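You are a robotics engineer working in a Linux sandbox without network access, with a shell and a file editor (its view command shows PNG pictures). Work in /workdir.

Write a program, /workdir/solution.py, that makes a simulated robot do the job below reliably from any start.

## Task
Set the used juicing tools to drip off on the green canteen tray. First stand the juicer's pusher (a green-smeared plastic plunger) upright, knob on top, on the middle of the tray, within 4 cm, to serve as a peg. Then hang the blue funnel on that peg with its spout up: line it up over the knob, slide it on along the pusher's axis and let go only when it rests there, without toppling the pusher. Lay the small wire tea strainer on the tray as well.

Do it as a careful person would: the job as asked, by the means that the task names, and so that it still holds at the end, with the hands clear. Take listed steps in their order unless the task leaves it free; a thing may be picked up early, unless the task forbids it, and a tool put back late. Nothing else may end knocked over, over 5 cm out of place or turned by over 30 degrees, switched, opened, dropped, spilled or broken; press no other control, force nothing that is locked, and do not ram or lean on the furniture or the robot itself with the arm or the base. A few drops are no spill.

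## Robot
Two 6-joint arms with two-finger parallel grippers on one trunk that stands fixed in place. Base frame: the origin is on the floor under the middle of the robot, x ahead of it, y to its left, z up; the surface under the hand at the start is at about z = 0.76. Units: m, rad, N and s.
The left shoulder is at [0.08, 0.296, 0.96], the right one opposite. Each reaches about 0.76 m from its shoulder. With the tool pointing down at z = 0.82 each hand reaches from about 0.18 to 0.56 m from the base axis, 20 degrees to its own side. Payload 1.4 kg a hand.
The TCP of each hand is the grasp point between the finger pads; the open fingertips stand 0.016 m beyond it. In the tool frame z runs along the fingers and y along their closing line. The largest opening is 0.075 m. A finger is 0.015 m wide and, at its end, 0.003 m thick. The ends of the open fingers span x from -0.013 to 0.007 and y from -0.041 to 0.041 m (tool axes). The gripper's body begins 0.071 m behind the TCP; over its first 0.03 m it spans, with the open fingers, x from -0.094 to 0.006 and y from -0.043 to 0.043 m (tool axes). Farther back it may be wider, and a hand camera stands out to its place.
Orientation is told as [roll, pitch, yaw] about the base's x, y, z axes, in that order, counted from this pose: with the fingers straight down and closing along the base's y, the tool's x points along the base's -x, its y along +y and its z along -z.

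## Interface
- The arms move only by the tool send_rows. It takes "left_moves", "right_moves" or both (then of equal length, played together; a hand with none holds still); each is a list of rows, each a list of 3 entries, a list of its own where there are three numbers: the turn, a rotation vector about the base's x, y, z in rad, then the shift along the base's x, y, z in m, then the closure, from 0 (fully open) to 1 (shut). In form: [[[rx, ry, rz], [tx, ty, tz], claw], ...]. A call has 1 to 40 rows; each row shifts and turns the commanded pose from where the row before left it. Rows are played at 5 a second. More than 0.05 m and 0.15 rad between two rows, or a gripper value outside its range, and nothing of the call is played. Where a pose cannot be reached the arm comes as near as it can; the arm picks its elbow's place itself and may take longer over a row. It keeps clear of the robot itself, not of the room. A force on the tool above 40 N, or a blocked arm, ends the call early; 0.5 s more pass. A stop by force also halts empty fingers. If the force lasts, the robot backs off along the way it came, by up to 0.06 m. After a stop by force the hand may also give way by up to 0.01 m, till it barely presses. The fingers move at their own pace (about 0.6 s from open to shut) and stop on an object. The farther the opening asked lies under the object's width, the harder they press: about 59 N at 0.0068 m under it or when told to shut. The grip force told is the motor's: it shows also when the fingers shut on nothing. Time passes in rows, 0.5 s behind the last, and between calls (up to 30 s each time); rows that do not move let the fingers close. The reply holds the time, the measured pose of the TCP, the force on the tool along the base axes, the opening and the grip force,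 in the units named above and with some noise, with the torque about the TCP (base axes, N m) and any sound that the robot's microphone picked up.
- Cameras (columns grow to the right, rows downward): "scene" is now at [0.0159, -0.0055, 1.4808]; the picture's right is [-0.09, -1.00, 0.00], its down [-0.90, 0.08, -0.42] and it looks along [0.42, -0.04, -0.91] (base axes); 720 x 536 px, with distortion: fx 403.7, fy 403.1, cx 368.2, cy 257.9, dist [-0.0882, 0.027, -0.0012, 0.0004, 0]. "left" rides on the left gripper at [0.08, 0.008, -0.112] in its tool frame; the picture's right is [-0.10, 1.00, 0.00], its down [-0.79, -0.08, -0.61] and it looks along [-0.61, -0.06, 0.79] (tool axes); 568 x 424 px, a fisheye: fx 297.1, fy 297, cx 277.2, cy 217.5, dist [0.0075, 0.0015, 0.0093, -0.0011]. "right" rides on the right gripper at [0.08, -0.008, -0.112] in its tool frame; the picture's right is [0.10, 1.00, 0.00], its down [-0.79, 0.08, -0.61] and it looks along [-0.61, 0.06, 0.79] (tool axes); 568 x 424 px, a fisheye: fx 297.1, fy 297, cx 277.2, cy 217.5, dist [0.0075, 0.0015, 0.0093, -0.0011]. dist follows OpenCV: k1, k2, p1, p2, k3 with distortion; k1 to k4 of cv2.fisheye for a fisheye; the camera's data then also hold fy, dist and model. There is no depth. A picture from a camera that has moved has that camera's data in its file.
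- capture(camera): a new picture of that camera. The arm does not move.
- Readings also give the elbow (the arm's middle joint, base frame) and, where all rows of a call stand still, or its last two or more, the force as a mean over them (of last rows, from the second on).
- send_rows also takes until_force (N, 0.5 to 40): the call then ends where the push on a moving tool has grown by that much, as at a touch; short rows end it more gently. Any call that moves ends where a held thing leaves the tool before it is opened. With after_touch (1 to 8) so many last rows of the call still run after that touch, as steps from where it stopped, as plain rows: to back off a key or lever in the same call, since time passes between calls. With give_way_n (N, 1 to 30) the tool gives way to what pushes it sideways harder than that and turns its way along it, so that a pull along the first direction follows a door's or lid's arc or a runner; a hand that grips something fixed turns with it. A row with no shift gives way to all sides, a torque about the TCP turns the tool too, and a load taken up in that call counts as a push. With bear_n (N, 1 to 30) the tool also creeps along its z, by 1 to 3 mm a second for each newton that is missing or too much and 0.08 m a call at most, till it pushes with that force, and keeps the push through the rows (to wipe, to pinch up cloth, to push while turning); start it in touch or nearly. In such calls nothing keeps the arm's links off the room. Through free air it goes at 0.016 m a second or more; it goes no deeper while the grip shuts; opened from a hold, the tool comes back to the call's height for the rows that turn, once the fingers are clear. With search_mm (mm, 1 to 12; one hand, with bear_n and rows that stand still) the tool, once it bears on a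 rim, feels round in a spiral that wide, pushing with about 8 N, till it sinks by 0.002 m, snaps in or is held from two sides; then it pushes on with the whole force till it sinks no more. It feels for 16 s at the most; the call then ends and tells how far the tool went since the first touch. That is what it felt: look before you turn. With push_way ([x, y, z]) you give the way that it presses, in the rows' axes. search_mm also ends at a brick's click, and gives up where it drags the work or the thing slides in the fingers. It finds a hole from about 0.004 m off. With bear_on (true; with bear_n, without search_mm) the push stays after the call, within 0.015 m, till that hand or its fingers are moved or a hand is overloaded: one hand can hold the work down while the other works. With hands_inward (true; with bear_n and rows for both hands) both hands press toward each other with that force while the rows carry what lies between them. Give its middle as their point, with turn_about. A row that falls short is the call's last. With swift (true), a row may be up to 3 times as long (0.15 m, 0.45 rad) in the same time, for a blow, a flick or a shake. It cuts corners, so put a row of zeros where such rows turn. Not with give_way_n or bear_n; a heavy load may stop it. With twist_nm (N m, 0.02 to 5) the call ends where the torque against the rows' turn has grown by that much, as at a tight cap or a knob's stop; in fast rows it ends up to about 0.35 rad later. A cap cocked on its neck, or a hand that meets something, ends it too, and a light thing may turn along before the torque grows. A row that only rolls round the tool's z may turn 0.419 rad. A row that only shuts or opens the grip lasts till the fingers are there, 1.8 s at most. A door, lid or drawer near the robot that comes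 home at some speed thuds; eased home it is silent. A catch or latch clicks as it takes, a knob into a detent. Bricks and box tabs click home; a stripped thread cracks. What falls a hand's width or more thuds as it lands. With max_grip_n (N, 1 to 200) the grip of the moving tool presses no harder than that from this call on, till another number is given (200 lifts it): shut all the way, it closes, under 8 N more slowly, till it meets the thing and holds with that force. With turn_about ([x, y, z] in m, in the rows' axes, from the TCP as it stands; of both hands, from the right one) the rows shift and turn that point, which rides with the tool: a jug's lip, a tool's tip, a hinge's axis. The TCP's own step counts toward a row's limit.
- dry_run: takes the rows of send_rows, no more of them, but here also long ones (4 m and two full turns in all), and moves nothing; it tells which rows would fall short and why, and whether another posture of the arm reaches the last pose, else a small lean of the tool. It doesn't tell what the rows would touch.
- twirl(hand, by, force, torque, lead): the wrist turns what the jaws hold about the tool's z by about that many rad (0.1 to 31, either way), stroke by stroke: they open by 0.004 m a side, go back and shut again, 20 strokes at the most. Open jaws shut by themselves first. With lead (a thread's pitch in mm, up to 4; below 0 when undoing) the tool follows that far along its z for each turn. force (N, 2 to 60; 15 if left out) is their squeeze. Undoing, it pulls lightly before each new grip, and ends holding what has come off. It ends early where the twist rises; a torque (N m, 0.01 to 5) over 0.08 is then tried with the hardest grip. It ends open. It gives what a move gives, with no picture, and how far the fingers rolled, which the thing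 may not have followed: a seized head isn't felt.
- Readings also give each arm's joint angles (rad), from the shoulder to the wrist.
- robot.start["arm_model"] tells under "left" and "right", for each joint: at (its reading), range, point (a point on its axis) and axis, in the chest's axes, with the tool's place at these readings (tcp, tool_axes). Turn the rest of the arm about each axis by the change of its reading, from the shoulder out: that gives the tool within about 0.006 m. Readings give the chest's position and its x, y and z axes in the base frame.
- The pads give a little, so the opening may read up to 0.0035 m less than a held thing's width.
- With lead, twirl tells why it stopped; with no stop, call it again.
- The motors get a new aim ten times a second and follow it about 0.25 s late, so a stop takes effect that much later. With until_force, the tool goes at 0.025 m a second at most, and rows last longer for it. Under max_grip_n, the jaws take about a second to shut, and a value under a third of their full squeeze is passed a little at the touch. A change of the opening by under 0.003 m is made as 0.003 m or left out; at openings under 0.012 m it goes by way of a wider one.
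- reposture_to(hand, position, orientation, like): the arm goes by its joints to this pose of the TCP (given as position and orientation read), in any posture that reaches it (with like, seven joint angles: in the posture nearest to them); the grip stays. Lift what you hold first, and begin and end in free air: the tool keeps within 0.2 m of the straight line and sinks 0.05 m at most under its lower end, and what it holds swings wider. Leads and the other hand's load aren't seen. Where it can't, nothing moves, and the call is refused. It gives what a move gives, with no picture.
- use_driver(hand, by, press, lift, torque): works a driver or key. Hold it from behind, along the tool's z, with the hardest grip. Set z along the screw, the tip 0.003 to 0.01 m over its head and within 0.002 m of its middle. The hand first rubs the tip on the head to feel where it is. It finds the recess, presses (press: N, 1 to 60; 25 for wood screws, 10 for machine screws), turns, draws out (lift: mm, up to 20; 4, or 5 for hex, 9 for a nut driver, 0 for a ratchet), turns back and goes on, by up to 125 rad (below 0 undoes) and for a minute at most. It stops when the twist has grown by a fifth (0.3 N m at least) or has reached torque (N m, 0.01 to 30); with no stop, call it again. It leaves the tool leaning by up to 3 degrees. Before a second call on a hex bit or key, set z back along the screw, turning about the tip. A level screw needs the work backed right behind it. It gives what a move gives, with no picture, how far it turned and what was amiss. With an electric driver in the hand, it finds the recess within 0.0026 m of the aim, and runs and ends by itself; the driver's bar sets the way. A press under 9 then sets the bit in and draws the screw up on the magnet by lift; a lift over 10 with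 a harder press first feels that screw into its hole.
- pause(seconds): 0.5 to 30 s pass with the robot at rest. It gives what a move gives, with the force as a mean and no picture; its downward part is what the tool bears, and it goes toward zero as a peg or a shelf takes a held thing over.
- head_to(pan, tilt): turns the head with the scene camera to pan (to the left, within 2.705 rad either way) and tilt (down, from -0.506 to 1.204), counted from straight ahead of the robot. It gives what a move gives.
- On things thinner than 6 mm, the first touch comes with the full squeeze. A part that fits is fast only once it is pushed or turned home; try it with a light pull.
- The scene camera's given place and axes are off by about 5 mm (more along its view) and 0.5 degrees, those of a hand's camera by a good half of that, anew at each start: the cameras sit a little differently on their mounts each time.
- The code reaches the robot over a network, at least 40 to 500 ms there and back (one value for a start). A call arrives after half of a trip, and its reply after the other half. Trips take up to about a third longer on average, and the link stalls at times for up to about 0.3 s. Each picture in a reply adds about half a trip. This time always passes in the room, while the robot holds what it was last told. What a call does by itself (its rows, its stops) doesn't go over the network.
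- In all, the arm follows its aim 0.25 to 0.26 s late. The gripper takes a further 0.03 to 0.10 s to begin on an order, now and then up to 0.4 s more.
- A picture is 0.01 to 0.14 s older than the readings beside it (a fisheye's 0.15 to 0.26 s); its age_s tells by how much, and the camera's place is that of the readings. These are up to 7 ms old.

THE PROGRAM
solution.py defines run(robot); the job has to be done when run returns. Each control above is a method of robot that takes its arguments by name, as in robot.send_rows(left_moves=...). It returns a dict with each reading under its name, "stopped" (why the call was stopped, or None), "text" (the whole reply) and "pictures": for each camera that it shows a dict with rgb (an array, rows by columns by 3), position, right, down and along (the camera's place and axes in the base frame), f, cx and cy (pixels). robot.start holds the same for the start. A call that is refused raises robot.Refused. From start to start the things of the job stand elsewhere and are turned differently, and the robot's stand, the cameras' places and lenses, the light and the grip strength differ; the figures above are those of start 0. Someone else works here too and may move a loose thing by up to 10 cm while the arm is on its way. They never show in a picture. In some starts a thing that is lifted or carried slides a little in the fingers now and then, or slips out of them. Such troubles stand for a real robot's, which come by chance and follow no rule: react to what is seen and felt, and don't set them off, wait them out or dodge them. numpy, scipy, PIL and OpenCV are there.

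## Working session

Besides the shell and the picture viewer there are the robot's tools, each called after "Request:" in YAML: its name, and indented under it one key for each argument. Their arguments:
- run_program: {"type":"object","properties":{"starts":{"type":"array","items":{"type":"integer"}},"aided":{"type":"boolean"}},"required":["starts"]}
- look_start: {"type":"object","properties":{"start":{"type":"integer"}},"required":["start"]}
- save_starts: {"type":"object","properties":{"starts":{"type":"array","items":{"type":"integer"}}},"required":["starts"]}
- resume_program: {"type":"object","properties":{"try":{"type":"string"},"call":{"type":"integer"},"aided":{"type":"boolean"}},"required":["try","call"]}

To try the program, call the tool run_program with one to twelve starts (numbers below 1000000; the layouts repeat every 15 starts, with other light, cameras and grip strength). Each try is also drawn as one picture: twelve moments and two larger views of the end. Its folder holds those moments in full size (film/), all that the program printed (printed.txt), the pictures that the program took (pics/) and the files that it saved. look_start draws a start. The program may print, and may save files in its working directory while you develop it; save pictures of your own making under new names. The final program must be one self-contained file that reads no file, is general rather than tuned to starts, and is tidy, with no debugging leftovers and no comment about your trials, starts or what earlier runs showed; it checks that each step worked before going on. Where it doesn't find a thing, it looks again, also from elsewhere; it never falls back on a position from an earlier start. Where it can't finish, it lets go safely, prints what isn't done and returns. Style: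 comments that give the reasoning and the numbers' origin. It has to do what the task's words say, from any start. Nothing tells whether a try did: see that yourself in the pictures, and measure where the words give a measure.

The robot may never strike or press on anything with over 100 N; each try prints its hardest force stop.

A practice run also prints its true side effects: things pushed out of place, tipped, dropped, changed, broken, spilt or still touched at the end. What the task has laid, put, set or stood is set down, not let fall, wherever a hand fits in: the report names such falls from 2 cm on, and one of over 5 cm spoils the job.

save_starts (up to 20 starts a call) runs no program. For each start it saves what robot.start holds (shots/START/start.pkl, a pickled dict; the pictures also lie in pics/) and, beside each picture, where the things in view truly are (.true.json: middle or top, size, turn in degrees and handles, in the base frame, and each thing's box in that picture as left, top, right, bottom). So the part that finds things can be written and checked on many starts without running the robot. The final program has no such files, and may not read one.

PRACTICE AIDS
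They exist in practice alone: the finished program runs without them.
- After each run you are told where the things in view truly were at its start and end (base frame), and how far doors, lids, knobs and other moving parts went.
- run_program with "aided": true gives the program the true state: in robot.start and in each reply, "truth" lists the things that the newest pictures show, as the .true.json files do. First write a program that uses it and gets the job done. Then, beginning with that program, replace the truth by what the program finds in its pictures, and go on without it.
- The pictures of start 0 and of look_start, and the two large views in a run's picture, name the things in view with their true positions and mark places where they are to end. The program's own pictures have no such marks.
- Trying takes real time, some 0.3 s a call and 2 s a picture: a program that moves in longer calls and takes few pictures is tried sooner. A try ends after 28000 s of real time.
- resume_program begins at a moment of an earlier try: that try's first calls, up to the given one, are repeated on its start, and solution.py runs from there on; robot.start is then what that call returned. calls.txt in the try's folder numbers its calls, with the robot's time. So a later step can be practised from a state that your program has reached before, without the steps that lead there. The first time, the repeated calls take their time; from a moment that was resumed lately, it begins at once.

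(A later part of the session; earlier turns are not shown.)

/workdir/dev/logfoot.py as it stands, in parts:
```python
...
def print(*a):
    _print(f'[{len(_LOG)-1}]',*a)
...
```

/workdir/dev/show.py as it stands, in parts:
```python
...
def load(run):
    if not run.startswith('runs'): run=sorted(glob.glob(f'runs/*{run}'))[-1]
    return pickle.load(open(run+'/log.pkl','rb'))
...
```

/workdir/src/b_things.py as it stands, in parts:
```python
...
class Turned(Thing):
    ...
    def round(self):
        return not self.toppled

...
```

Request:
run_program:
  starts: [16,22,27,19,21]

```text
start 16: the program ran to its end; ended at 350 s after 220 calls; force stops 0; side effects: none; picture: runs/042_start16/film.png
truly, at the start (base frame, m): juicer pusher middle [0.694, 0.216, 0.833], turned 151.0 degrees; serving tray top [0.44, -0.09, 0.764], turned -90.0 degrees; funnel middle [0.413, 0.222, 0.822], turned -90.0 degrees; tea strainer middle [0.299, 0.314, 0.784], turned -84.0 degrees; pulp lump middle [0.408, 0.401, 0.795], turned 160.0 degrees; pulp lump middle [0.409, 0.4, 0.779], turned -39.0 degrees; pulp lump middle [0.405, 0.421, 0.792], turned 99.0 degrees; pulp box middle [0.406, 0.417, 0.805], turned -90.0 degrees; right juicer latch middle [0.489, 0.333, 0.89], turned to 0.0 degrees (shut 0.0, open 28.0); canteen tray middle [0.44, -0.09, 0.771], turned -90.0 degrees; pulp lump middle [0.408, 0.429, 0.78], turned -89.0 degrees; pulp lump middle [0.437, 0.429, 0.797], turned -149.0 degrees; pulp lump middle [0.437, 0.433, 0.782], turned 10.0 degrees; juicer lid middle [0.512, 0.417, 0.947], turned -90.0 degrees; sealer drawer middle [0.366, -0.462, 0.822], slid to 0.0 (shut 0.0, open 0.125); cup sealer middle [0.402, -0.457, 0.97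], turned -90.0 degrees
truly, at the end (base frame, m): juicer pusher middle [0.442, -0.095, 0.837], turned 151.0 degrees; serving tray top [0.44, -0.09, 0.764], turned -90.0 degrees; funnel middle [0.433, -0.099, 0.914], turned -151.0 degrees; tea strainer middle [0.403, 0.038, 0.788], turned -150.0 degrees; juicer lid middle [0.512, 0.417, 0.947], turned -90.0 degrees; right juicer latch middle [0.489, 0.333, 0.89], turned to 0.0 degrees (shut 0.0, open 28.0); film roll middle [0.406, -0.462, 1.152], turned to -0.0 degrees (shut 0.0, open 360.0); sealer plate middle [0.391, -0.462, 0.944], slid to -0.0 (shut 0.0, open 0.026); cup sealer middle [0.402, -0.457, 0.97], turned -90.0 degrees; pulp lump middle [0.408, 0.401, 0.795], turned 160.0 degrees; pulp lump middle [0.405, 0.421, 0.792], turned 99.0 degrees; pulp box middle [0.406, 0.417, 0.805], turned -90.0 degrees; pulp lump middle [0.409, 0.4, 0.779], turned -38.0 degrees; left juicer latch middle [0.489, 0.501, 0.89], turned to 0.0 degrees (shut 0.0, open 28.0); pulp lump middle [0.408, 0.429, 0.78], turned -89.0 degrees; sealer power switch middle [0.336, -0.547, 1.006], turned to -10.0 degrees (shut -10.0, open 10.0)
truly, parts that move: right juicer latch turns from 0 (shut) to 28 (open) degrees: 0 at the start, 0 to 0 on the way, 0 at the end; sealer drawer slides from 0 (shut) to 125 (open) mm: 0 at the start, 0 to 0 on the way, 0 at the end; left juicer latch turns from 0 (shut) to 28 (open) degrees: 0 at the start, 0 to 0 on the way, 0 at the end; film roll turns from 0 (shut) to 360 (open) degrees: -0 at the start, -0 to -0 on the way, -0 at the end; sealer power switch turns from -10 (shut) to 10 (open) degrees: -10 at the start, -10 to -10 on the way, -10 at the end; sealer plate slides from 0 (shut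) to 26 (open) mm: -0 at the start, -0 to -0 on the way, -0 at the end; tool drawer slides from 0 (shut) to 340 (open) mm: 0 at the start, 0 to 0 on the way, 0 at the end; golden syrup bottle flip lid turns from 0 (shut) to 150 (open) degrees: -0 at the start, -0 to -0 on the way, -0 at the end
[115] prelude (0.299, 0.314) 0.037513395244476874
[153] Could not lay the strainer on the tray yet: something holds the left hand back
[220] Done: all three tools are on the tray.

start 22: the program ran to its end; ended at 370 s after 239 calls; force stops 0; side effects: none; picture: runs/042_start22/film.png
truly, at the start (base frame, m): juicer pusher middle [0.517, 0.143, 0.833], turned -174.0 degrees; serving tray top [0.39, -0.19, 0.764], turned -90.0 degrees; funnel middle [0.362, 0.147, 0.822], turned 86.0 degrees; tea strainer middle [0.25, 0.16, 0.784], turned -90.0 degrees; canteen tray middle [0.39, -0.19, 0.771], turned -90.0 degrees; yellow power lead middle [0.395, 0.58, 1.003]; left juicer latch middle [0.439, 0.401, 0.89], turned to 0.0 degrees (shut 0.0, open 28.0); juicer lid middle [0.462, 0.317, 0.947], turned -90.0 degrees; cup sealer middle [0.352, -0.557, 0.97], turned -90.0 degrees; sealer drawer middle [0.316, -0.562, 0.822], slid to 0.0 (shut 0.0, open 0.125); pulp lump middle [0.355, 0.321, 0.792], turned 99.0 degrees; pulp box middle [0.356, 0.317, 0.805], turned -90.0 degrees; pulp lump middle [0.358, 0.329, 0.78], turned -89.0 degrees; pulp lump middle [0.358, 0.301, 0.795], turned 160.0 degrees; juicer strainer middle [0.49, 0.311, 0.889], turned -90.0 degrees; plastic cup middle [0.491, 0.454, 0.823], turned 110.0 degrees
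truly, at the end (base frame, m): juicer pusher middle [0.392, -0.196, 0.837], turned 105.0 degrees; serving tray top [0.39, -0.19, 0.764], turned -90.0 degrees; funnel middle [0.392, -0.186, 0.914], turned 85.0 degrees; tea strainer middle [0.364, -0.052, 0.788], turned 0.0 degrees; juicer lid middle [0.462, 0.317, 0.947], turned -90.0 degrees; left juicer latch middle [0.439, 0.401, 0.89], turned to 0.0 degrees (shut 0.0, open 28.0); right juicer latch middle [0.439, 0.233, 0.89], turned to 0.0 degrees (shut 0.0, open 28.0); yellow power lead middle [0.395, 0.58, 1.003]; pulp lump middle [0.358, 0.301, 0.795], turned 160.0 degrees; pulp box middle [0.356, 0.317, 0.805], turned -90.0 degrees; pulp lump middle [0.355, 0.321, 0.792], turned 99.0 degrees; juicer strainer middle [0.49, 0.311, 0.889], turned -90.0 degrees; pulp lump middle [0.358, 0.329, 0.78], turned -89.0 degrees; juicer middle [0.484, 0.317, 0.835], turned -90.0 degrees; canteen tray middle [0.39, -0.19, 0.771], turned -90.0 degrees; film roll middle [0.356, -0.562, 1.152], turned to -0.0 degrees (shut 0.0, open 360.0)
truly, parts that move: left juicer latch turns from 0 (shut) to 28 (open) degrees: 0 at the start, 0 to 0 on the way, 0 at the end; sealer drawer slides from 0 (shut) to 125 (open) mm: 0 at the start, 0 to 0 on the way, 0 at the end; right juicer latch turns from 0 (shut) to 28 (open) degrees: 0 at the start, 0 to 0 on the way, 0 at the end; film roll turns from 0 (shut) to 360 (open) degrees: -0 at the start, -0 to -0 on the way, -0 at the end; sealer plate slides from 0 (shut) to 26 (open) mm: -0 at the start, -0 to -0 on the way, -0 at the end; golden syrup bottle flip lid turns from 0 (shut) to 150 (open) degrees: -0 at the start, -0 to -0 on the way, -0 at the end; tool drawer slides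 from 0 (shut) to 340 (open) mm: 0 at the start, 0 to 0 on the way, 0 at the end
[122] prelude (0.25, 0.16) 0.04049597920419534
[239] Done: all three tools are on the tray.

start 27: the program ran to its end; ended at 307 s after 188 calls; force stops 0; side effects: none; picture: runs/042_start27/film.png
truly, at the start (base frame, m): juicer pusher middle [0.612, 0.13, 0.833], turned -139.0 degrees; serving tray top [0.49, -0.19, 0.764], turned -90.0 degrees; funnel middle [0.47, 0.12, 0.822], turned -90.0 degrees; tea strainer middle [0.351, 0.199, 0.784], turned -87.0 degrees; pulp lump middle [0.455, 0.321, 0.792], turned 99.0 degrees; pulp lump middle [0.458, 0.301, 0.795], turned 160.0 degrees; pulp box middle [0.456, 0.317, 0.805], turned -90.0 degrees; pulp lump middle [0.459, 0.3, 0.779], turned -39.0 degrees; pulp lump middle [0.458, 0.329, 0.78], turned -89.0 degrees; canteen tray middle [0.49, -0.19, 0.771], turned -90.0 degrees; pulp lump middle [0.487, 0.329, 0.797], turned -149.0 degrees; pulp lump middle [0.488, 0.299, 0.789], turned -108.0 degrees; pulp lump middle [0.487, 0.333, 0.782], turned 10.0 degrees; right juicer latch middle [0.539, 0.233, 0.89], turned to 0.0 degrees (shut 0.0, open 28.0); left juicer latch middle [0.539, 0.401, 0.89], turned to 0.0 degrees (shut 0.0, open 28.0); juicer lid middle [0.562, 0.317, 0.947], turned -90.0 degrees
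truly, at the end (base frame, m): juicer pusher middle [0.491, -0.192, 0.837], turned 151.0 degrees; serving tray top [0.49, -0.19, 0.764], turned -90.0 degrees; funnel middle [0.49, -0.202, 0.914], turned -91.0 degrees; tea strainer middle [0.464, -0.054, 0.788], turned -1.0 degrees; juicer lid middle [0.562, 0.317, 0.947], turned -90.0 degrees; yellow power lead middle [0.495, 0.58, 1.003]; left juicer latch middle [0.539, 0.401, 0.89], turned to 0.0 degrees (shut 0.0, open 28.0); pulp lump middle [0.455, 0.321, 0.792], turned 99.0 degrees; pulp lump middle [0.458, 0.301, 0.795], turned 160.0 degrees; pulp box middle [0.456, 0.317, 0.805], turned -90.0 degrees; pulp lump middle [0.458, 0.329, 0.78], turned -89.0 degrees; right juicer latch middle [0.539, 0.233, 0.89], turned to 0.0 degrees (shut 0.0, open 28.0); pulp lump middle [0.487, 0.333, 0.782], turned 10.0 degrees; pulp lump middle [0.486, 0.302, 0.778], turned 62.0 degrees; juicer strainer middle [0.59, 0.311, 0.889], turned -90.0 degrees; canteen tray middle [0.49, -0.19, 0.771], turned -90.0 degrees
truly, parts that move: right juicer latch turns from 0 (shut) to 28 (open) degrees: 0 at the start, 0 to 0 on the way, 0 at the end; left juicer latch turns from 0 (shut) to 28 (open) degrees: 0 at the start, 0 to 0 on the way, 0 at the end; sealer drawer slides from 0 (shut) to 125 (open) mm: 0 at the start, 0 to 0 on the way, 0 at the end; sealer power switch turns from -10 (shut) to 10 (open) degrees: -10 at the start, -10 to -10 on the way, -10 at the end; film roll turns from 0 (shut) to 360 (open) degrees: -0 at the start, -0 to -0 on the way, -0 at the end; sealer plate slides from 0 (shut) to 26 (open) mm: -0 at the start, -0 to -0 on the way, -0 at the end; golden syrup bottle flip lid turns from 0 (shut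) to 150 (open) degrees: -0 at the start, -0 to -0 on the way, -0 at the end; tool drawer slides from 0 (shut) to 340 (open) mm: 0 at the start, 0 to 0 on the way, 0 at the end
[115] prelude (0.351, 0.199) 0.03335407348742661
[120] Could not lay the strainer on the tray yet: the strainer lies differently
[188] Done: all three tools are on the tray.

start 19: the program ran to its end; ended at 283 s after 191 calls; force stops 0; side effects: none; picture: runs/042_start19/film.png
truly, at the start (base frame, m): juicer pusher middle [0.627, 0.179, 0.833], turned -175.0 degrees; serving tray top [0.44, -0.14, 0.764], turned -90.0 degrees; funnel middle [0.411, 0.183, 0.822], turned -95.0 degrees; tea strainer middle [0.275, 0.307, 0.784], turned 92.0 degrees; pulp lump middle [0.405, 0.371, 0.792], turned 99.0 degrees; pulp box middle [0.406, 0.367, 0.805], turned -90.0 degrees; right juicer latch middle [0.489, 0.283, 0.89], turned to 0.0 degrees (shut 0.0, open 28.0); pulp lump middle [0.408, 0.379, 0.78], turned -89.0 degrees; canteen tray middle [0.44, -0.14, 0.771], turned -90.0 degrees; sealer plate middle [0.391, -0.512, 0.944], slid to -0.0 (shut 0.0, open 0.026); sealer drawer middle [0.366, -0.512, 0.822], slid to 0.0 (shut 0.0, open 0.125); cup sealer middle [0.402, -0.507, 0.97], turned -90.0 degrees; juicer lid middle [0.512, 0.367, 0.947], turned -90.0 degrees; juicer middle [0.534, 0.367, 0.835], turned -90.0 degrees; juicer strainer middle [0.54, 0.361, 0.889], turned -90.0 degrees; tool drawer middle [0.438, 0.2, 0.647], slid to 0.0 (shut 0.0, open 0.34)
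truly, at the end (base frame, m): juicer pusher middle [0.435, -0.141, 0.837], turned 135.0 degrees; serving tray top [0.44, -0.14, 0.764], turned -90.0 degrees; funnel middle [0.425, -0.141, 0.914], turned -174.0 degrees; tea strainer middle [0.405, -0.012, 0.788], turned -151.0 degrees; juicer lid middle [0.512, 0.367, 0.947], turned -90.0 degrees; right juicer latch middle [0.489, 0.283, 0.89], turned to 0.0 degrees (shut 0.0, open 28.0); pulp lump middle [0.408, 0.351, 0.795], turned 160.0 degrees; pulp lump middle [0.405, 0.371, 0.792], turned 99.0 degrees; pulp box middle [0.406, 0.367, 0.805], turned -90.0 degrees; left juicer latch middle [0.489, 0.451, 0.89], turned to 0.0 degrees (shut 0.0, open 28.0); film roll middle [0.406, -0.512, 1.152], turned to -0.0 degrees (shut 0.0, open 360.0); pulp lump middle [0.408, 0.379, 0.78], turned -89.0 degrees; sealer plate middle [0.391, -0.512, 0.944], slid to -0.0 (shut 0.0, open 0.026); cup sealer middle [0.402, -0.507, 0.97], turned -90.0 degrees; pulp lump middle [0.437, 0.383, 0.782], turned 10.0 degrees; juicer strainer middle [0.54, 0.361, 0.889], turned -90.0 degrees
truly, parts that move: right juicer latch turns from 0 (shut) to 28 (open) degrees: 0 at the start, 0 to 0 on the way, 0 at the end; sealer plate slides from 0 (shut) to 26 (open) mm: -0 at the start, -0 to -0 on the way, -0 at the end; sealer drawer slides from 0 (shut) to 125 (open) mm: 0 at the start, 0 to 0 on the way, 0 at the end; tool drawer slides from 0 (shut) to 340 (open) mm: 0 at the start, 0 to 0 on the way, 0 at the end; left juicer latch turns from 0 (shut) to 28 (open) degrees: 0 at the start, 0 to 0 on the way, 0 at the end; sealer power switch turns from -10 (shut) to 10 (open) degrees: -10 at the start, -10 to -10 on the way, -10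 at the end; film roll turns from 0 (shut) to 360 (open) degrees: -0 at the start, -0 to -0 on the way, -0 at the end; golden syrup bottle flip lid turns from 0 (shut) to 150 (open) degrees: -0 at the start, -0 to -0 on the way, -0 at the end
[111] prelude (0.275, 0.307) 0.029575014715611078
[116] Could not lay the strainer on the tray yet: the strainer lies differently
[191] Done: all three tools are on the tray.

start 21: the program ran to its end; ended at 355 s after 188 calls; force stops 0; side effects: none; picture: runs/042_start21/film.png
truly, at the start (base frame, m): juicer pusher middle [0.736, 0.2, 0.833], turned 17.0 degrees; serving tray top [0.49, -0.09, 0.764], turned -90.0 degrees; funnel middle [0.508, 0.229, 0.822], turned -32.0 degrees; tea strainer middle [0.329, 0.365, 0.784], turned -93.0 degrees; canteen tray middle [0.49, -0.09, 0.771], turned -90.0 degrees; pulp lump middle [0.455, 0.421, 0.792], turned 99.0 degrees; pulp box middle [0.456, 0.417, 0.805], turned -90.0 degrees; pulp lump middle [0.458, 0.429, 0.78], turned -89.0 degrees; right juicer latch middle [0.539, 0.333, 0.89], turned to 0.0 degrees (shut 0.0, open 28.0); sealer drawer middle [0.416, -0.462, 0.822], slid to 0.0 (shut 0.0, open 0.125); sealer plate middle [0.441, -0.462, 0.944], slid to -0.0 (shut 0.0, open 0.026); cup sealer middle [0.452, -0.457, 0.97], turned -90.0 degrees; juicer lid middle [0.562, 0.417, 0.947], turned -90.0 degrees; juicer middle [0.584, 0.417, 0.835], turned -90.0 degrees; juicer strainer middle [0.59, 0.411, 0.889], turned -90.0 degrees; tool drawer middle [0.488, 0.25, 0.647], slid to 0.0 (shut 0.0, open 0.34)
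truly, at the end (base frame, m): juicer pusher middle [0.493, -0.092, 0.837], turned 16.0 degrees; serving tray top [0.49, -0.09, 0.764], turned -90.0 degrees; funnel middle [0.494, -0.102, 0.914], turned -82.0 degrees; tea strainer middle [0.466, 0.04, 0.788], turned -1.0 degrees; film roll middle [0.456, -0.462, 1.152], turned to -0.0 degrees (shut 0.0, open 360.0); sealer plate middle [0.441, -0.462, 0.944], slid to -0.0 (shut 0.0, open 0.026); cup sealer middle [0.452, -0.457, 0.97], turned -90.0 degrees; right juicer latch middle [0.539, 0.333, 0.89], turned to 0.0 degrees (shut 0.0, open 28.0); sealer power switch middle [0.386, -0.547, 1.006], turned to -10.0 degrees (shut -10.0, open 10.0); pulp lump middle [0.458, 0.401, 0.795], turned 160.0 degrees; juicer lid middle [0.562, 0.417, 0.947], turned -90.0 degrees; pulp lump middle [0.455, 0.421, 0.792], turned 99.0 degrees; pulp box middle [0.456, 0.417, 0.805], turned -90.0 degrees; pulp lump middle [0.459, 0.4, 0.779], turned -38.0 degrees; pulp lump middle [0.458, 0.429, 0.78], turned -89.0 degrees; pulp lump middle [0.488, 0.399, 0.789], turned -108.0 degrees
truly, parts that move: right juicer latch turns from 0 (shut) to 28 (open) degrees: 0 at the start, 0 to 0 on the way, 0 at the end; sealer drawer slides from 0 (shut) to 125 (open) mm: 0 at the start, 0 to 0 on the way, 0 at the end; sealer plate slides from 0 (shut) to 26 (open) mm: -0 at the start, -0 to -0 on the way, -0 at the end; tool drawer slides from 0 (shut) to 340 (open) mm: 0 at the start, 0 to 0 on the way, 0 at the end; film roll turns from 0 (shut) to 360 (open) degrees: -0 at the start, -0 to -0 on the way, -0 at the end; sealer power switch turns from -10 (shut) to 10 (open) degrees: -10 at the start, -10 to -10 on the way, -10 at the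 end; left juicer latch turns from 0 (shut) to 28 (open) degrees: 0 at the start, 0 to 0 on the way, 0 at the end; golden syrup bottle flip lid turns from 0 (shut) to 150 (open) degrees: -0 at the start, -0 to -0 on the way, -0 at the end
[104] prelude (0.329, 0.365) 0.04382532097387275
[109] Could not lay the strainer on the tray yet: the strainer lies differently
[188] Done: all three tools are on the tray.
```

```bash
cd /workdir; python3 - <<'E'
import pickle,glob
for f in sorted(glob.glob('runs/042*/log.pkl')):
    d=pickle.load(open(f,'rb')); print(f); on=False
    for c,e in d['ev']:
        if e.startswith('plan') and 'strainer' in e: on=True
        if on and (e.split()[0] in 'plan,place,again,lowered,rests,width,detour,match'.split(',') or e.startswith('evidence strainer')): print('  ',c,e[:150])
E
```

```text
runs/042_start16/log.pkl
   115 plan left strainer 0.038 site [0.    0.033 0.039] lean 0 z [ 0. -0. -1.] x [-0.11  0.99 -0.  ] 1
   118 match 0.65 shift 0.004
   120 match 0.71 shift 0.001
   122 match 0.7 shift 0.001
   124 match 0.69 shift 0.001
   125 width 0.0052
   137 evidence strainer [0.361 0.283 0.76 ] 0 1.1
   137 detour strainer [0.015 0.    0.002 0.021 0.025 0.025 0.021]
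   137 plan left strainer 0.03 site [0.    0.033 0.039] lean 20 z [ 0.04  0.34 -0.94] x [-0.11 -0.93 -0.34] 4
   140 match 0.38 shift 0.01
   142 match 0.39 shift 0.003
   144 match 0.4 shift 0.004
   146 match 0.36 shift 0.006
   148 width 0.0056
   159 evidence strainer [0.367 0.299 0.76 ] 0 -0.04
   159 evidence strainer [0.304 0.288 0.76 ] 0 1.22
   159 evidence strainer [0.39  0.416 0.76 ] 0 0.95
   159 evidence strainer [ 0.277 -0.051  0.76 ] 0 0.37
   159 evidence strainer [ 0.589 -0.393  0.76 ] 0 0.4
   159 evidence strainer [0.712 0.4   0.76 ] 0 0.48
   159 evidence strainer [ 0.399 -0.067  0.764] 0 0.42
   159 plan left strainer 0.02 site [0.066 0.    0.023] lean 0 z [-0. -0. -1.] x [ 0.29 -0.96  0.  ] 108
   162 match 0.45 shift 0.005
   164 match 0.58 shift 0.005
   166 match 0.59 shift 0.006
   168 match 0.63 shift 0.001
   172 width 0.0169
   175 place 0.027 [-0.075  0.105  0.004  0.     0.     0.524]
   208 lowered 0.8 after 6 lag 6.2 [-1.7, 1.8, 3.0]
   212 rests True [-0.3 -1.6  1.5 -0.1  1.1 -0. ]
   220 evidence strainer [0.369 0.016 0.764] 0 2.1
runs/042_start19/log.pkl
   111 plan left strainer 0.03 site [ 0.    -0.033  0.039] lean 10 z [-0.    0.17 -0.98] x [ 0.03 -0.98 -0.17] 1
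   114 match 0.59 shift 0.166
   122 evidence strainer [0.272 0.191 0.76 ] 0 0.4
   122 evidence strainer [0.277 0.354 0.76 ] 0 1.31
   122 evidence strainer [0.776 0.201 0.76 ] 0 0.5
   122 evidence strainer [0.37  0.372 0.76 ] 0 0.38
   122 evidence strainer [ 0.236 -0.08   0.76 ] 0 0.58
   122 evidence strainer [0.761 0.488 0.76 ] 0 0.58
   122 evidence strainer [0.239 0.018 0.76 ] 0 0.63
   122 plan left strainer 0.024 site [0.066 0.    0.023] lean 10 z [ 0.01 -0.17 -0.98] x [-0.03  0.98 -0.17] 108
   125 match 0.64 shift 0.009
   127 match 0.59 shift 0.002
   129 match 0.52 shift 0.001
   132 match 0.53 shift 0.0
   136 width 0.0171
   138 place 0.024 [-0.075  0.105  0.004  0.     0.     0.524]
   179 lowered 0.8 after 7 lag 6.7 [-1.4, 0.3, 4.2]
   183 rests True [ 0.1  0.1  1.4 -0.2  1.3 -0. ]
   191 evidence strainer [ 0.37  -0.029  0.764] 0 1.6
runs/042_start21/log.pkl
   104 plan left strainer 0.044 site [0.    0.033 0.039] lean 0 z [-0. -0. -1.] x [ 0.04  1.   -0.  ] 1
   107 match 0.37 shift 0.183
   115 evidence strainer [0.278 0.51  0.76 ] 0 0.65
   115 evidence strainer [0.385 0.263 0.76 ] 0 1.13
   115 evidence strainer [ 0.293 -0.183  0.76 ] 0 0.83
   115 evidence strainer [0.905 0.417 0.76 ] 0 -0.05
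   115 evidence strainer [0.424 0.426 0.76 ] 0 0.7
   115 evidence strainer [ 0.499 -0.076  0.764] 0 -0.05
   115 evidence strainer [0.808 0.593 0.76 ] 0 -0.1
   115 plan left strainer 0.022 site [0.066 0.    0.023] lean 10 z [ 0.02 -0.17 -0.98] x [-0.1   0.98 -0.17] 108
   118 match 0.71 shift 0.004
   121 match 0.74 shift 0.0
   123 match 0.73 shift 0.001
   130 match 0.74 shift 0.0
   133 width 0.0168
   135 place 0.021 [0.015 0.135 0.004 0.    0.    3.142]
   176 lowered -0.9 after 9 lag 7.1 [-0.2, 0.0, 3.0]
   180 rests True [ 4.2 -6.7  3.2 -1.   0.2 -0.7]
   188 evidence strainer [0.509 0.047 0.764] 0 1.63
runs/042_start22/log.pkl
   122 plan left strainer 0.04 site [ 0.    -0.033  0.039] lean 10 z [ 0.   -0.17 -0.98] x [-0.01  0.98 -0.17] 1
   125 match 0.66 shift 0.007
   127 match 0.66 shift 0.002
   130 match 0.75 shift 0.001
   133 match 0.71 shift 0.002
   135 width 0.0032
   145 evidence strainer [0.232 0.178 0.76 ] 0 1.65
   145 detour strainer [0.012 0.025 0.017 0.003 0.    0.024 0.017]
   145 plan left strainer 0.031 site [ 0.    -0.033  0.039] lean 20 z [ 0.02 -0.34 -0.94] x [-0.05  0.94 -0.34] 2
   148 match 0.65 shift 0.007
   150 match 0.69 shift 0.002
   152 match 0.69 shift 0.002
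   155 match 0.67 shift 0.001
   159 width 0.0034
   168 evidence strainer [0.28  0.128 0.76 ] 0 1.39
   168 plan left strainer 0.023 site [0.066 0.    0.023] lean 10 z [ 0.03 -0.17 -0.98] x [-0.14  0.97 -0.17] 108
   171 match 0.63 shift 0.008
   174 match 0.63 shift 0.001
   176 match 0.7 shift 0.002
   178 match 0.71 shift 0.001
   179 width 0.0169
   181 place 0.023 [0.015 0.135 0.004 0.    0.    3.142]
   227 lowered 2.2 after 10 lag 5.4 [0.6, -1.1, 4.4]
   231 rests True [ 1.7 -1.1  2.9 -0.9  0.6 -0.1]
   239 evidence strainer [ 0.414 -0.05   0.764] 0 1.78
runs/042_start27/log.pkl
   115 plan left strainer 0.033 site [0.    0.033 0.039] lean 0 z [-0.  0. -1.] x [-0.04  1.    0.  ] 1
   118 match 0.73 shift 0.168
   126 evidence strainer [0.324 0.321 0.76 ] 0 -0.06
   126 evidence strainer [0.35  0.152 0.76 ] 0 1.27
   126 evidence strainer [0.942 0.198 0.76 ] 0 0.53
   126 evidence strainer [ 0.479 -0.16   0.764] 0 0.31
   126 evidence strainer [ 0.291 -0.21   0.76 ] 0 0.78
   126 evidence strainer [0.423 0.314 0.76 ] 0 0.58
   126 evidence strainer [ 0.317 -0.396  0.76 ] 0 0.97
   126 plan left strainer 0.018 site [0.066 0.    0.023] lean 20 z [ 0.01 -0.34 -0.94] x [-0.04  0.94 -0.34] 108
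   129 match 0.58 shift 0.003
   132 match 0.61 shift 0.004
   134 match 0.57 shift 0.001
   136 match 0.6 shift 0.001
   139 width 0.0169
   142 place 0.021 [0.015 0.135 0.004 0.    0.    3.142]
   176 lowered 2.3 after 6 lag 6.0 [0.1, 0.0, 2.7]
   180 rests True [ 0.8 -2.5  3.7 -0.3  0.2 -0. ]
   188 evidence strainer [ 0.508 -0.058  0.764] 0 1.28
```

```bash
cd /workdir; sed -n 60,150p src/c_seeing.py; python3 - <<E
import pickle,cv2,numpy as np
d=pickle.load(open('runs/042_start16/log.pkl','rb'))
for i in list(range(122,132))+list(range(138,155)):
    n,kw,r=d['log'][i]
    if n=='send_rows' and 'left_moves' in kw: print(i,len(kw['left_moves']),np.sum([m[1] for m in kw['left_moves']],0).round(4),r['left_position'],r['left_orientation'],r['left_grip_width'],r['left_ft_force'],r['stopped'],[l for l in r['text'].splitlines() if 'heard' in l or 'reach' in l])
ims=[]
for run,calls in (('16',[140,144,146]),('19',[114]),('21',[107]),('27',[118])):
    d=pickle.load(open(f'runs/042_start{run}/log.pkl','rb'))
    for f in d['fits']:
        if f['call'] in calls and f['tag'].startswith('watch'):
            v=f['views'][0]; r=d['log'][v['call']][2]; k=list(r['pictures'])[0]
            im=cv2.imdecode(r['pictures'][k]['rgb'],1)[...,::-1].copy()
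            for p in v['out']['strainer']: cv2.circle(im,(int(p[0]),int(p[1])),1,(0,0,255),-1)
            ims.append(im)
cv2.imwrite('/tmp/m.png',np.vstack([np.hstack(ims[:3]),np.hstack(ims[3:])]))
E
```

```text
        return np.stack([u, v], -1) * self.lens[[0, 1], [0, 1]] + self.lens[:2, 2]

    def rays(self, pixels):
        undistort = cv2.fisheye.undistortPoints if self.fisheye else cv2.undistortPoints
        flat = undistort(np.reshape(pixels, (-1, 1, 2)).astype(float), self.lens, self.dist)
        rays = np.c_[flat[:, 0], np.ones(len(flat))] @ self.pose[:3, :3].T
        return rays / norm(rays, axis=1)[:, None]

    def at_height(self, pixels, z):
        rays = self.rays(pixels)
        return self.position + rays * ((z - self.position[2]) / rays[:, 2:])

    def mask_fingers(self, fingers):
        """Leave out what the fingers hide, with a margin of 4 pixels."""
        for edges in fingers.edges:
            corners = self.project(placed(fingers.pose, np.concatenate(edges)))
            hull = cv2.convexHull(corners.round().astype(np.int32))
            cv2.fillConvexPoly(self.usable, hull, 0)
            cv2.polylines(self.usable, [hull], True, 0, 8)

    def mask_balls(self, balls):
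        """Leave out what these balls hide."""
        for ball in balls:
            way = ball[:3] - self.position
            if way @ self.pose[:3, 2] > 1.5 * ball[3]:
                across = np.linalg.svd(way[None])[2][1:]
                rim = self.project(ball[:3] + ring(ball[3], 0, 12)[:, :2] @ across)
                cv2.fillConvexPoly(self.usable, rim.round().astype(np.int32), 0)

    def outline(self, thing):
        """The thing's contour in view: points (own frame), pixels, outward normals (picture)."""
        metres_per_pixel = norm(thing.position - self.position) / self.lens[0, 0]
        eye = placed(inv(thing.pose), self.position)
        points, ways = thing.contour(eye, np.clip(2.5 * metres_per_pixel, 0.002, 0.004))
        pixels = self.project(placed(thing.pose, points))
        ways = self.project(placed(thing.pose, points + 1e-4 * ways)) - pixels
        normals = np.c_[-ways[:, 1], ways[:, 0]] / (norm(ways, axis=1)[:, None] + 1e-12)
        seen = read(self.usable, pixels[None], cv2.BORDER_CONSTANT)[0] > 0
        for solid in self.things.values():
            if isinstance(solid, Turned) and solid is not thing:
                back = inv(solid.pose)
                seen &= ~solid.hides(placed(back @ thing.pose, points), placed(back, self.position))
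        return points[seen], pixels[seen], normals[seen]

    def contrast(self, thing, pixels, normals):
        """How strongly the picture shows a contour of the thing across the normals there."""
        def fall(inner, outer):
            change = (read(self.lab, pixels + inner * normals)
                      - read(self.lab, pixels + outer * normals))
            return norm(change, axis=-1) if thing.tint is None else change @ thing.tint

        if thing.wires:     # a wire is brighter or darker than both its sides
            scale = self.lens[0, 0] / norm(thing.position - self.position)
            return np.max([fall(0, -half) + fall(0, half) - fall(-half, half)
                           for half in 1 + scale * np.array(thing.wires)], axis=0) / 2
        return np.maximum(fall(-0.6, 0.6), 0)

    def best_shift(self, thing, span):
        """The shift (pixels, up to span) that lays the contour best on the picture, and the
        match there: 0 for no edge at all, towards 1 for a sharp one all along."""
        _, pixels, normals = self.outline(thing)
        if len(pixels) == 0:
            return np.zeros(2), 0.0
        steps = 1.5 * np.arange(-(span // 1.5), span // 1.5 + 1)
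        shifts, stride = grid(steps, steps), 1 + len(pixels) // 150
        moved, normals = pixels[::stride] + shifts[:, None], normals[::stride]
        # An edge that crosses the contour is no evidence for it.
        strength = np.maximum(self.contrast(thing, moved, normals)
                              - self.contrast(Thing, moved, normals[:, ::-1] * [1, -1]), 0)
        # A contrast of 2, a little above the grain, counts half; under 30 points prove little.
        match = (strength / (strength + 2)).sum(1) / max(len(normals), 30)
        best = np.argmax(match * (1 - 0.15 * (norm(shifts, axis=1) / (span + 1)) ** 2))
        return shifts[best], match[best]

    def match(self, thing):
        return self.best_shift(thing, 0)[1]

    def find_edges(self, thing, reach):
        """For each contour point the best edge within reach (pixels), and a weight for it.

        Over a long reach single points go astray, so the contour is first shifted as a whole.
        """
        points, pixels, normals = self.outline(thing)
        if len(points) == 0:
            return points, pixels, normals, np.zeros(0)
        belief = 1
        if reach > 8:
            shift, match = self.best_shift(thing, reach)
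            pixels, reach, belief = pixels + shift, reach // 4 + 1, match > thing.least_match
        offsets = np.arange(-reach - 0.5, reach + 0.6, 0.5)
        across = pixels + offsets[:, None, None] * normals
123 4 [-0.0005  0.0005 -0.014 ] [0.2695, 0.2708, 0.7982] [-0.015, 0.021, -1.438] 0.0304 [-1.0, -0.7, 1.4] None []
125 3 [0. 0. 0.] [0.2717, 0.2703, 0.7995] [-0.002, 0.018, -1.438] 0.0052 [-0.7, -0.8, 4.9] None []
126 9 [0.0591 0.0146 0.0019] [0.3244, 0.2862, 0.8027] [-0.028, 0.03, -1.426] 0.0047 [-4.2, -0.1, 5.0] None []
127 3 [ 0.0063 -0.0014 -0.0012] [0.3272, 0.2865, 0.803] [-0.033, 0.028, -1.428] 0.0047 [-4.4, -0.6, 5.9] None []
128 3 [ 0.0035 -0.0017 -0.0015] [0.3277, 0.2863, 0.8029] [-0.031, 0.028, -1.428] 0.0047 [-3.7, -0.2, 7.1] None []
129 3 [ 0.003  -0.0015 -0.0014] [0.3286, 0.286, 0.8028] [-0.03, 0.026, -1.433] 0.0045 [-3.9, -0.9, 8.7] None []
130 3 [0. 0. 0.] [0.326, 0.2872, 0.8042] [-0.037, 0.035, -1.433] 0.0295 [-1.0, 0.3, 0.7] None ["left hand out of reach, approached as far as the arm can: row 1 (row 1: the arm can't take that pose from this posture; short by 0.0 m and 0.052 rad)"]
131 8 [ 0.0011 -0.0006  0.05  ] [0.3386, 0.2828, 0.8399] [-0.04, 0.037, -1.433] 0.0295 [0.4, 0.8, -1.5] None []
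138 22 [ 0.0788 -0.0885 -0.2207] [0.3309, 0.2595, 0.8375] [-0.018, -0.337, 1.494] 0.0745 [-3.0, 0.9, 0.5] None []
139 3 [0. 0. 0.] [0.3326, 0.2594, 0.8376] [-0.021, -0.337, 1.499] 0.0299 [-1.9, 0.9, 0.1] None []
141 7 [-0.0084  0.032  -0.0062] [0.3261, 0.2892, 0.8301] [-0.023, -0.354, 1.337] 0.0299 [2.6, -2.2, -0.5] None []
143 6 [-0.0016  0.0019 -0.0198] [0.324, 0.2915, 0.8117] [-0.005, -0.367, 1.475] 0.0299 [-2.4, 0.6, 1.6] None []
145 4 [ 0.0045  0.0042 -0.0137] [0.3274, 0.2952, 0.7972] [0.04, -0.377, 1.466] 0.0299 [-3.7, 1.5, -0.1] None []
147 3 [ 0.0031  0.0074 -0.0033] [0.3302, 0.3024, 0.7945] [0.049, -0.393, 1.468] 0.0299 [-3.9, -0.6, 0.4] None []
148 3 [0. 0. 0.] [0.3369, 0.3033, 0.7981] [0.036, -0.4, 1.475] 0.0056 [-0.2, -0.4, 5.8] None []
149 11 [-0.0852 -0.0128 -0.0012] [0.2744, 0.2914, 0.7987] [-0.033, -0.398, 1.51] 0.005 [3.8, 0.7, 4.0] None []
150 5 [-0.0224 -0.0009 -0.0022] [0.2673, 0.29, 0.7991] [-0.019, -0.4, 1.506] 0.005 [3.7, 2.2, 6.1] None []
151 8 [ 0.0546 -0.0055 -0.0011] [0.2753, 0.2897, 0.8028] [0.171, -0.402, 1.396] 0.0054 [-5.8, -0.7, 13.2] None []
152 3 [0. 0. 0.] [0.281, 0.287, 0.7934] [0.146, -0.386, 1.415] 0.0304 [-1.3, 0.4, 2.5] None []
153 8 [ 0.0025 -0.0141  0.0499] [0.2803, 0.2739, 0.8367] [0.164, -0.379, 1.41] 0.0304 [0.2, 0.5, -2.7] None []
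```

View /tmp/m.png

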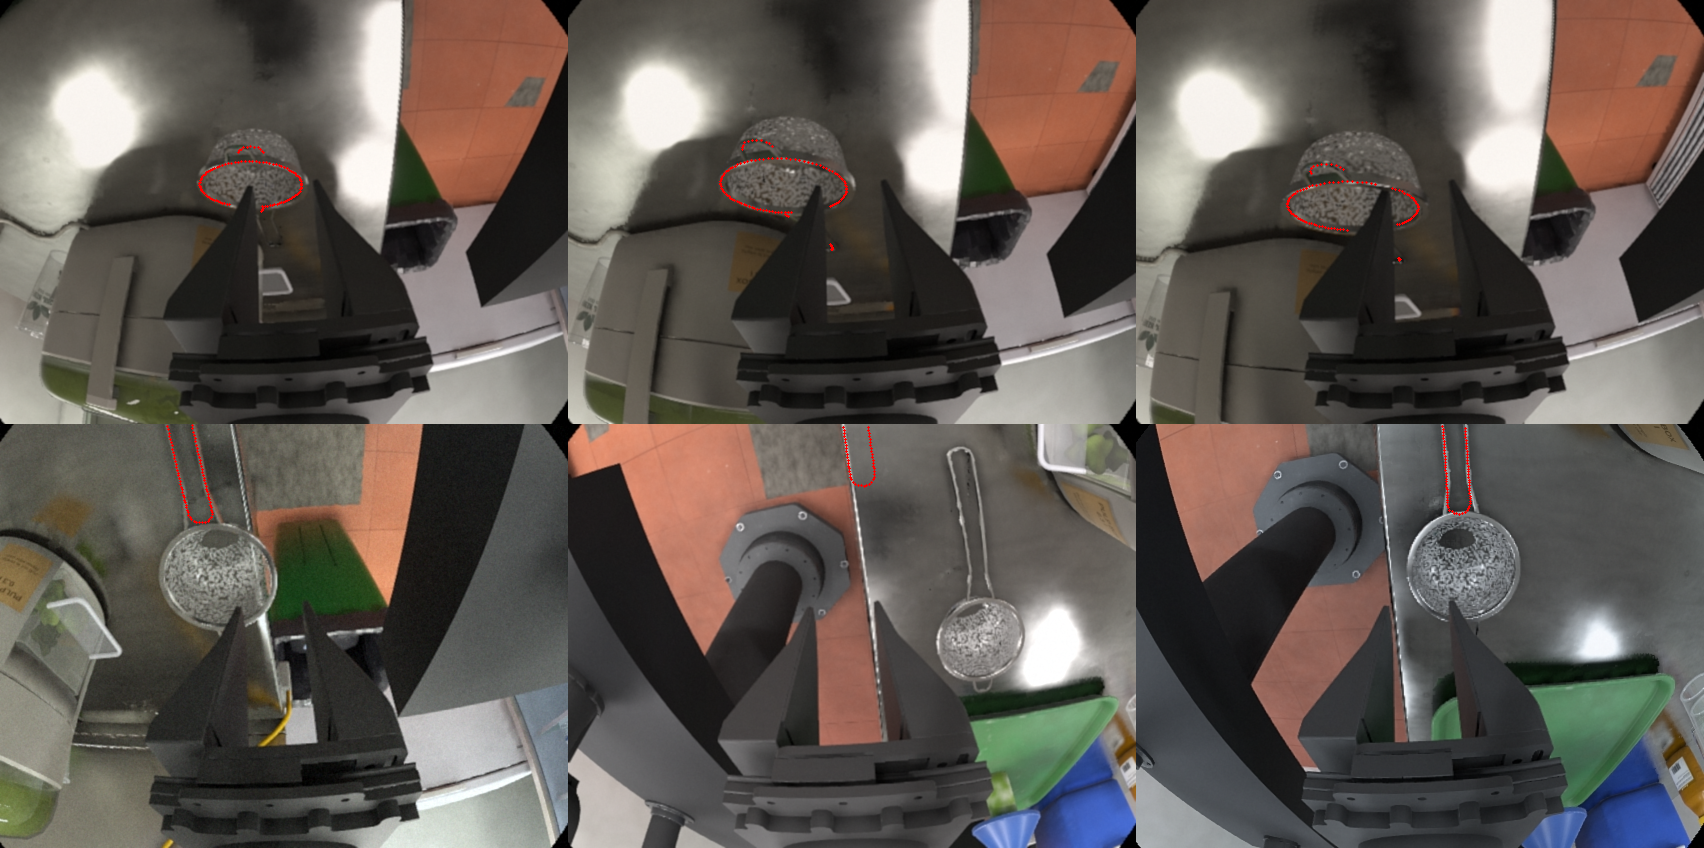

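```bash
cd /workdir; python3 - <<E
import pickle,cv2,numpy as np
d=pickle.load(open('runs/042_start16/log.pkl','rb'))
for i in (129,130,148,149,150,151):
    n,kw,r=d['log'][i]
    print(i,np.sum([m[0] for m in kw['left_moves']],0).round(3),[l for l in r['text'].splitlines() if not l.startswith(('right','chest','head'))])
for f in d['fits']:
    if 135<f['call']<160: print(f['call'],f['tag'],f['things']['strainer'][:3,3].round(3) ,np.round(np.degrees(np.arctan2(*f['things']['strainer'][1::-1,0]))), f['hands']['left'][0][:3,3].round(3), f['hands']['left'][1][:3,3].round(3))
E
```

```text
129 [-0.008 -0.016 -0.004] ['t: 194.9', 'left_position: [0.3286, 0.286, 0.8028]', 'left_orientation: [-0.03, 0.026, -1.433]', 'left_ft_force: [-3.9, -0.9, 8.7]', 'left_mean force: [-4.84, -0.18, 8.79]', 'left_torque: [-0.12, -0.12, 0.04]', 'left_grip_width: 0.0045', 'left_finger_force: 52.0', 'left_joint angles: [0.215, 0.316, 0.0, 2.231, 0.632, 1.585, -1.216]', 'left_elbow: [0.1599, 0.278, 1.211]', "left joints allow a turn about the tool's z of: [0.698, -3.491]"]
130 [0. 0. 0.] ['t: 196.4', 'left_position: [0.326, 0.2872, 0.8042]', 'left_orientation: [-0.037, 0.035, -1.433]', 'left_ft_force: [-1.0, 0.3, 0.7]', 'left_mean force: [-1.36, 0.38, 0.82]', 'left_torque: [0.04, 0.04, -0.01]', 'left_grip_width: 0.0295', 'left_finger_force: 0.0', 'left_joint angles: [0.216, 0.314, 0.0, 2.229, 0.646, 1.592, -1.215]', 'left_elbow: [0.159, 0.2779, 1.2109]', "left hand out of reach, approached as far as the arm can: row 1 (row 1: the arm can't take that pose from this posture; short by 0.0 m and 0.052 rad)", "left joints allow a turn about the tool's z of: [0.698, -3.491]"]
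148 [0. 0. 0.] ['t: 234.6', 'left_position: [0.3369, 0.3033, 0.7981]', 'left_orientation: [0.036, -0.4, 1.475]', 'left_ft_force: [-0.2, -0.4, 5.8]', 'left_mean force: [-1.85, -0.13, 4.27]', 'left_torque: [-0.08, -0.12, -0.06]', 'left_grip_width: 0.0056', 'left_finger_force: 51.7', 'left_joint angles: [0.077, 0.297, 0.0, 2.253, 0.621, 1.97, 1.564]', 'left_elbow: [0.1569, 0.2929, 1.212]', "left joints allow a turn about the tool's z of: [3.84, -0.349]"]
149 [-0.01   0.017 -0.001] ['t: 237.6', 'left_position: [0.2744, 0.2914, 0.7987]', 'left_orientation: [-0.033, -0.398, 1.51]', 'left_ft_force: [3.8, 0.7, 4.0]', 'left_mean force: [4.31, 0.95, 3.63]', 'left_torque: [-0.02, -0.32, -0.01]', 'left_grip_width: 0.005', 'left_finger_force: 51.8', 'left_joint angles: [0.154, 0.052, 0.0, 2.557, 0.536, 1.97, 1.656]', 'left_elbow: [0.0929, 0.2949, 1.2239]', "left joints allow a turn about the tool's z of: [3.491, -0.349]"]
150 [-0.003  0.08  -0.01 ] ['t: 239.2', 'left_position: [0.2673, 0.29, 0.7991]', 'left_orientation: [-0.019, -0.4, 1.506]', 'left_ft_force: [3.7, 2.2, 6.1]', 'left_mean force: [3.57, 1.78, 5.63]', 'left_torque: [0.01, -0.47, -0.01]', 'left_grip_width: 0.005', 'left_finger_force: 51.9', 'left_joint angles: [0.166, 0.042, 0.0, 2.566, 0.555, 1.97, 1.672]', 'left_elbow: [0.0911, 0.2951, 1.2241]', "left joints allow a turn about the tool's z of: [3.316, -0.349]"]
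151 [0. 0. 0.] ['t: 241.6', 'left_position: [0.2753, 0.2897, 0.8028]', 'left_orientation: [0.171, -0.402, 1.396]', 'left_ft_force: [-5.8, -0.7, 13.2]', 'left_mean force: [-5.43, -1.14, 13.77]', 'left_torque: [0.12, -0.41, -0.01]', 'left_grip_width: 0.0054', 'left_finger_force: 51.7', 'left_joint angles: [0.159, 0.206, 0.0, 2.372, 0.744, 1.969, 1.627]', 'left_elbow: [0.1331, 0.288, 1.218]', "left joints allow a turn about the tool's z of: [4.014, -0.349]"]
137 survey [0.361 0.286 0.76 ] 83.0 [0.263 0.342 1.066] [0.257 0.347 1.055]
140 watch strainer [0.362 0.296 0.76 ] 74.0 [0.336 0.267 0.849] [0.332 0.26  0.838]
142 watch strainer [0.363 0.294 0.76 ] 83.0 [0.329 0.292 0.833] [0.326 0.29  0.83 ]
144 watch strainer [0.367 0.293 0.76 ] 83.0 [0.329 0.294 0.815] [0.324 0.291 0.812]
146 watch strainer [0.369 0.298 0.76 ] 83.0 [0.333 0.297 0.798] [0.327 0.295 0.797]
159 survey [0.304 0.292 0.76 ] 107.0 [0.238 0.329 1.011] [0.232 0.333 1.004]
```

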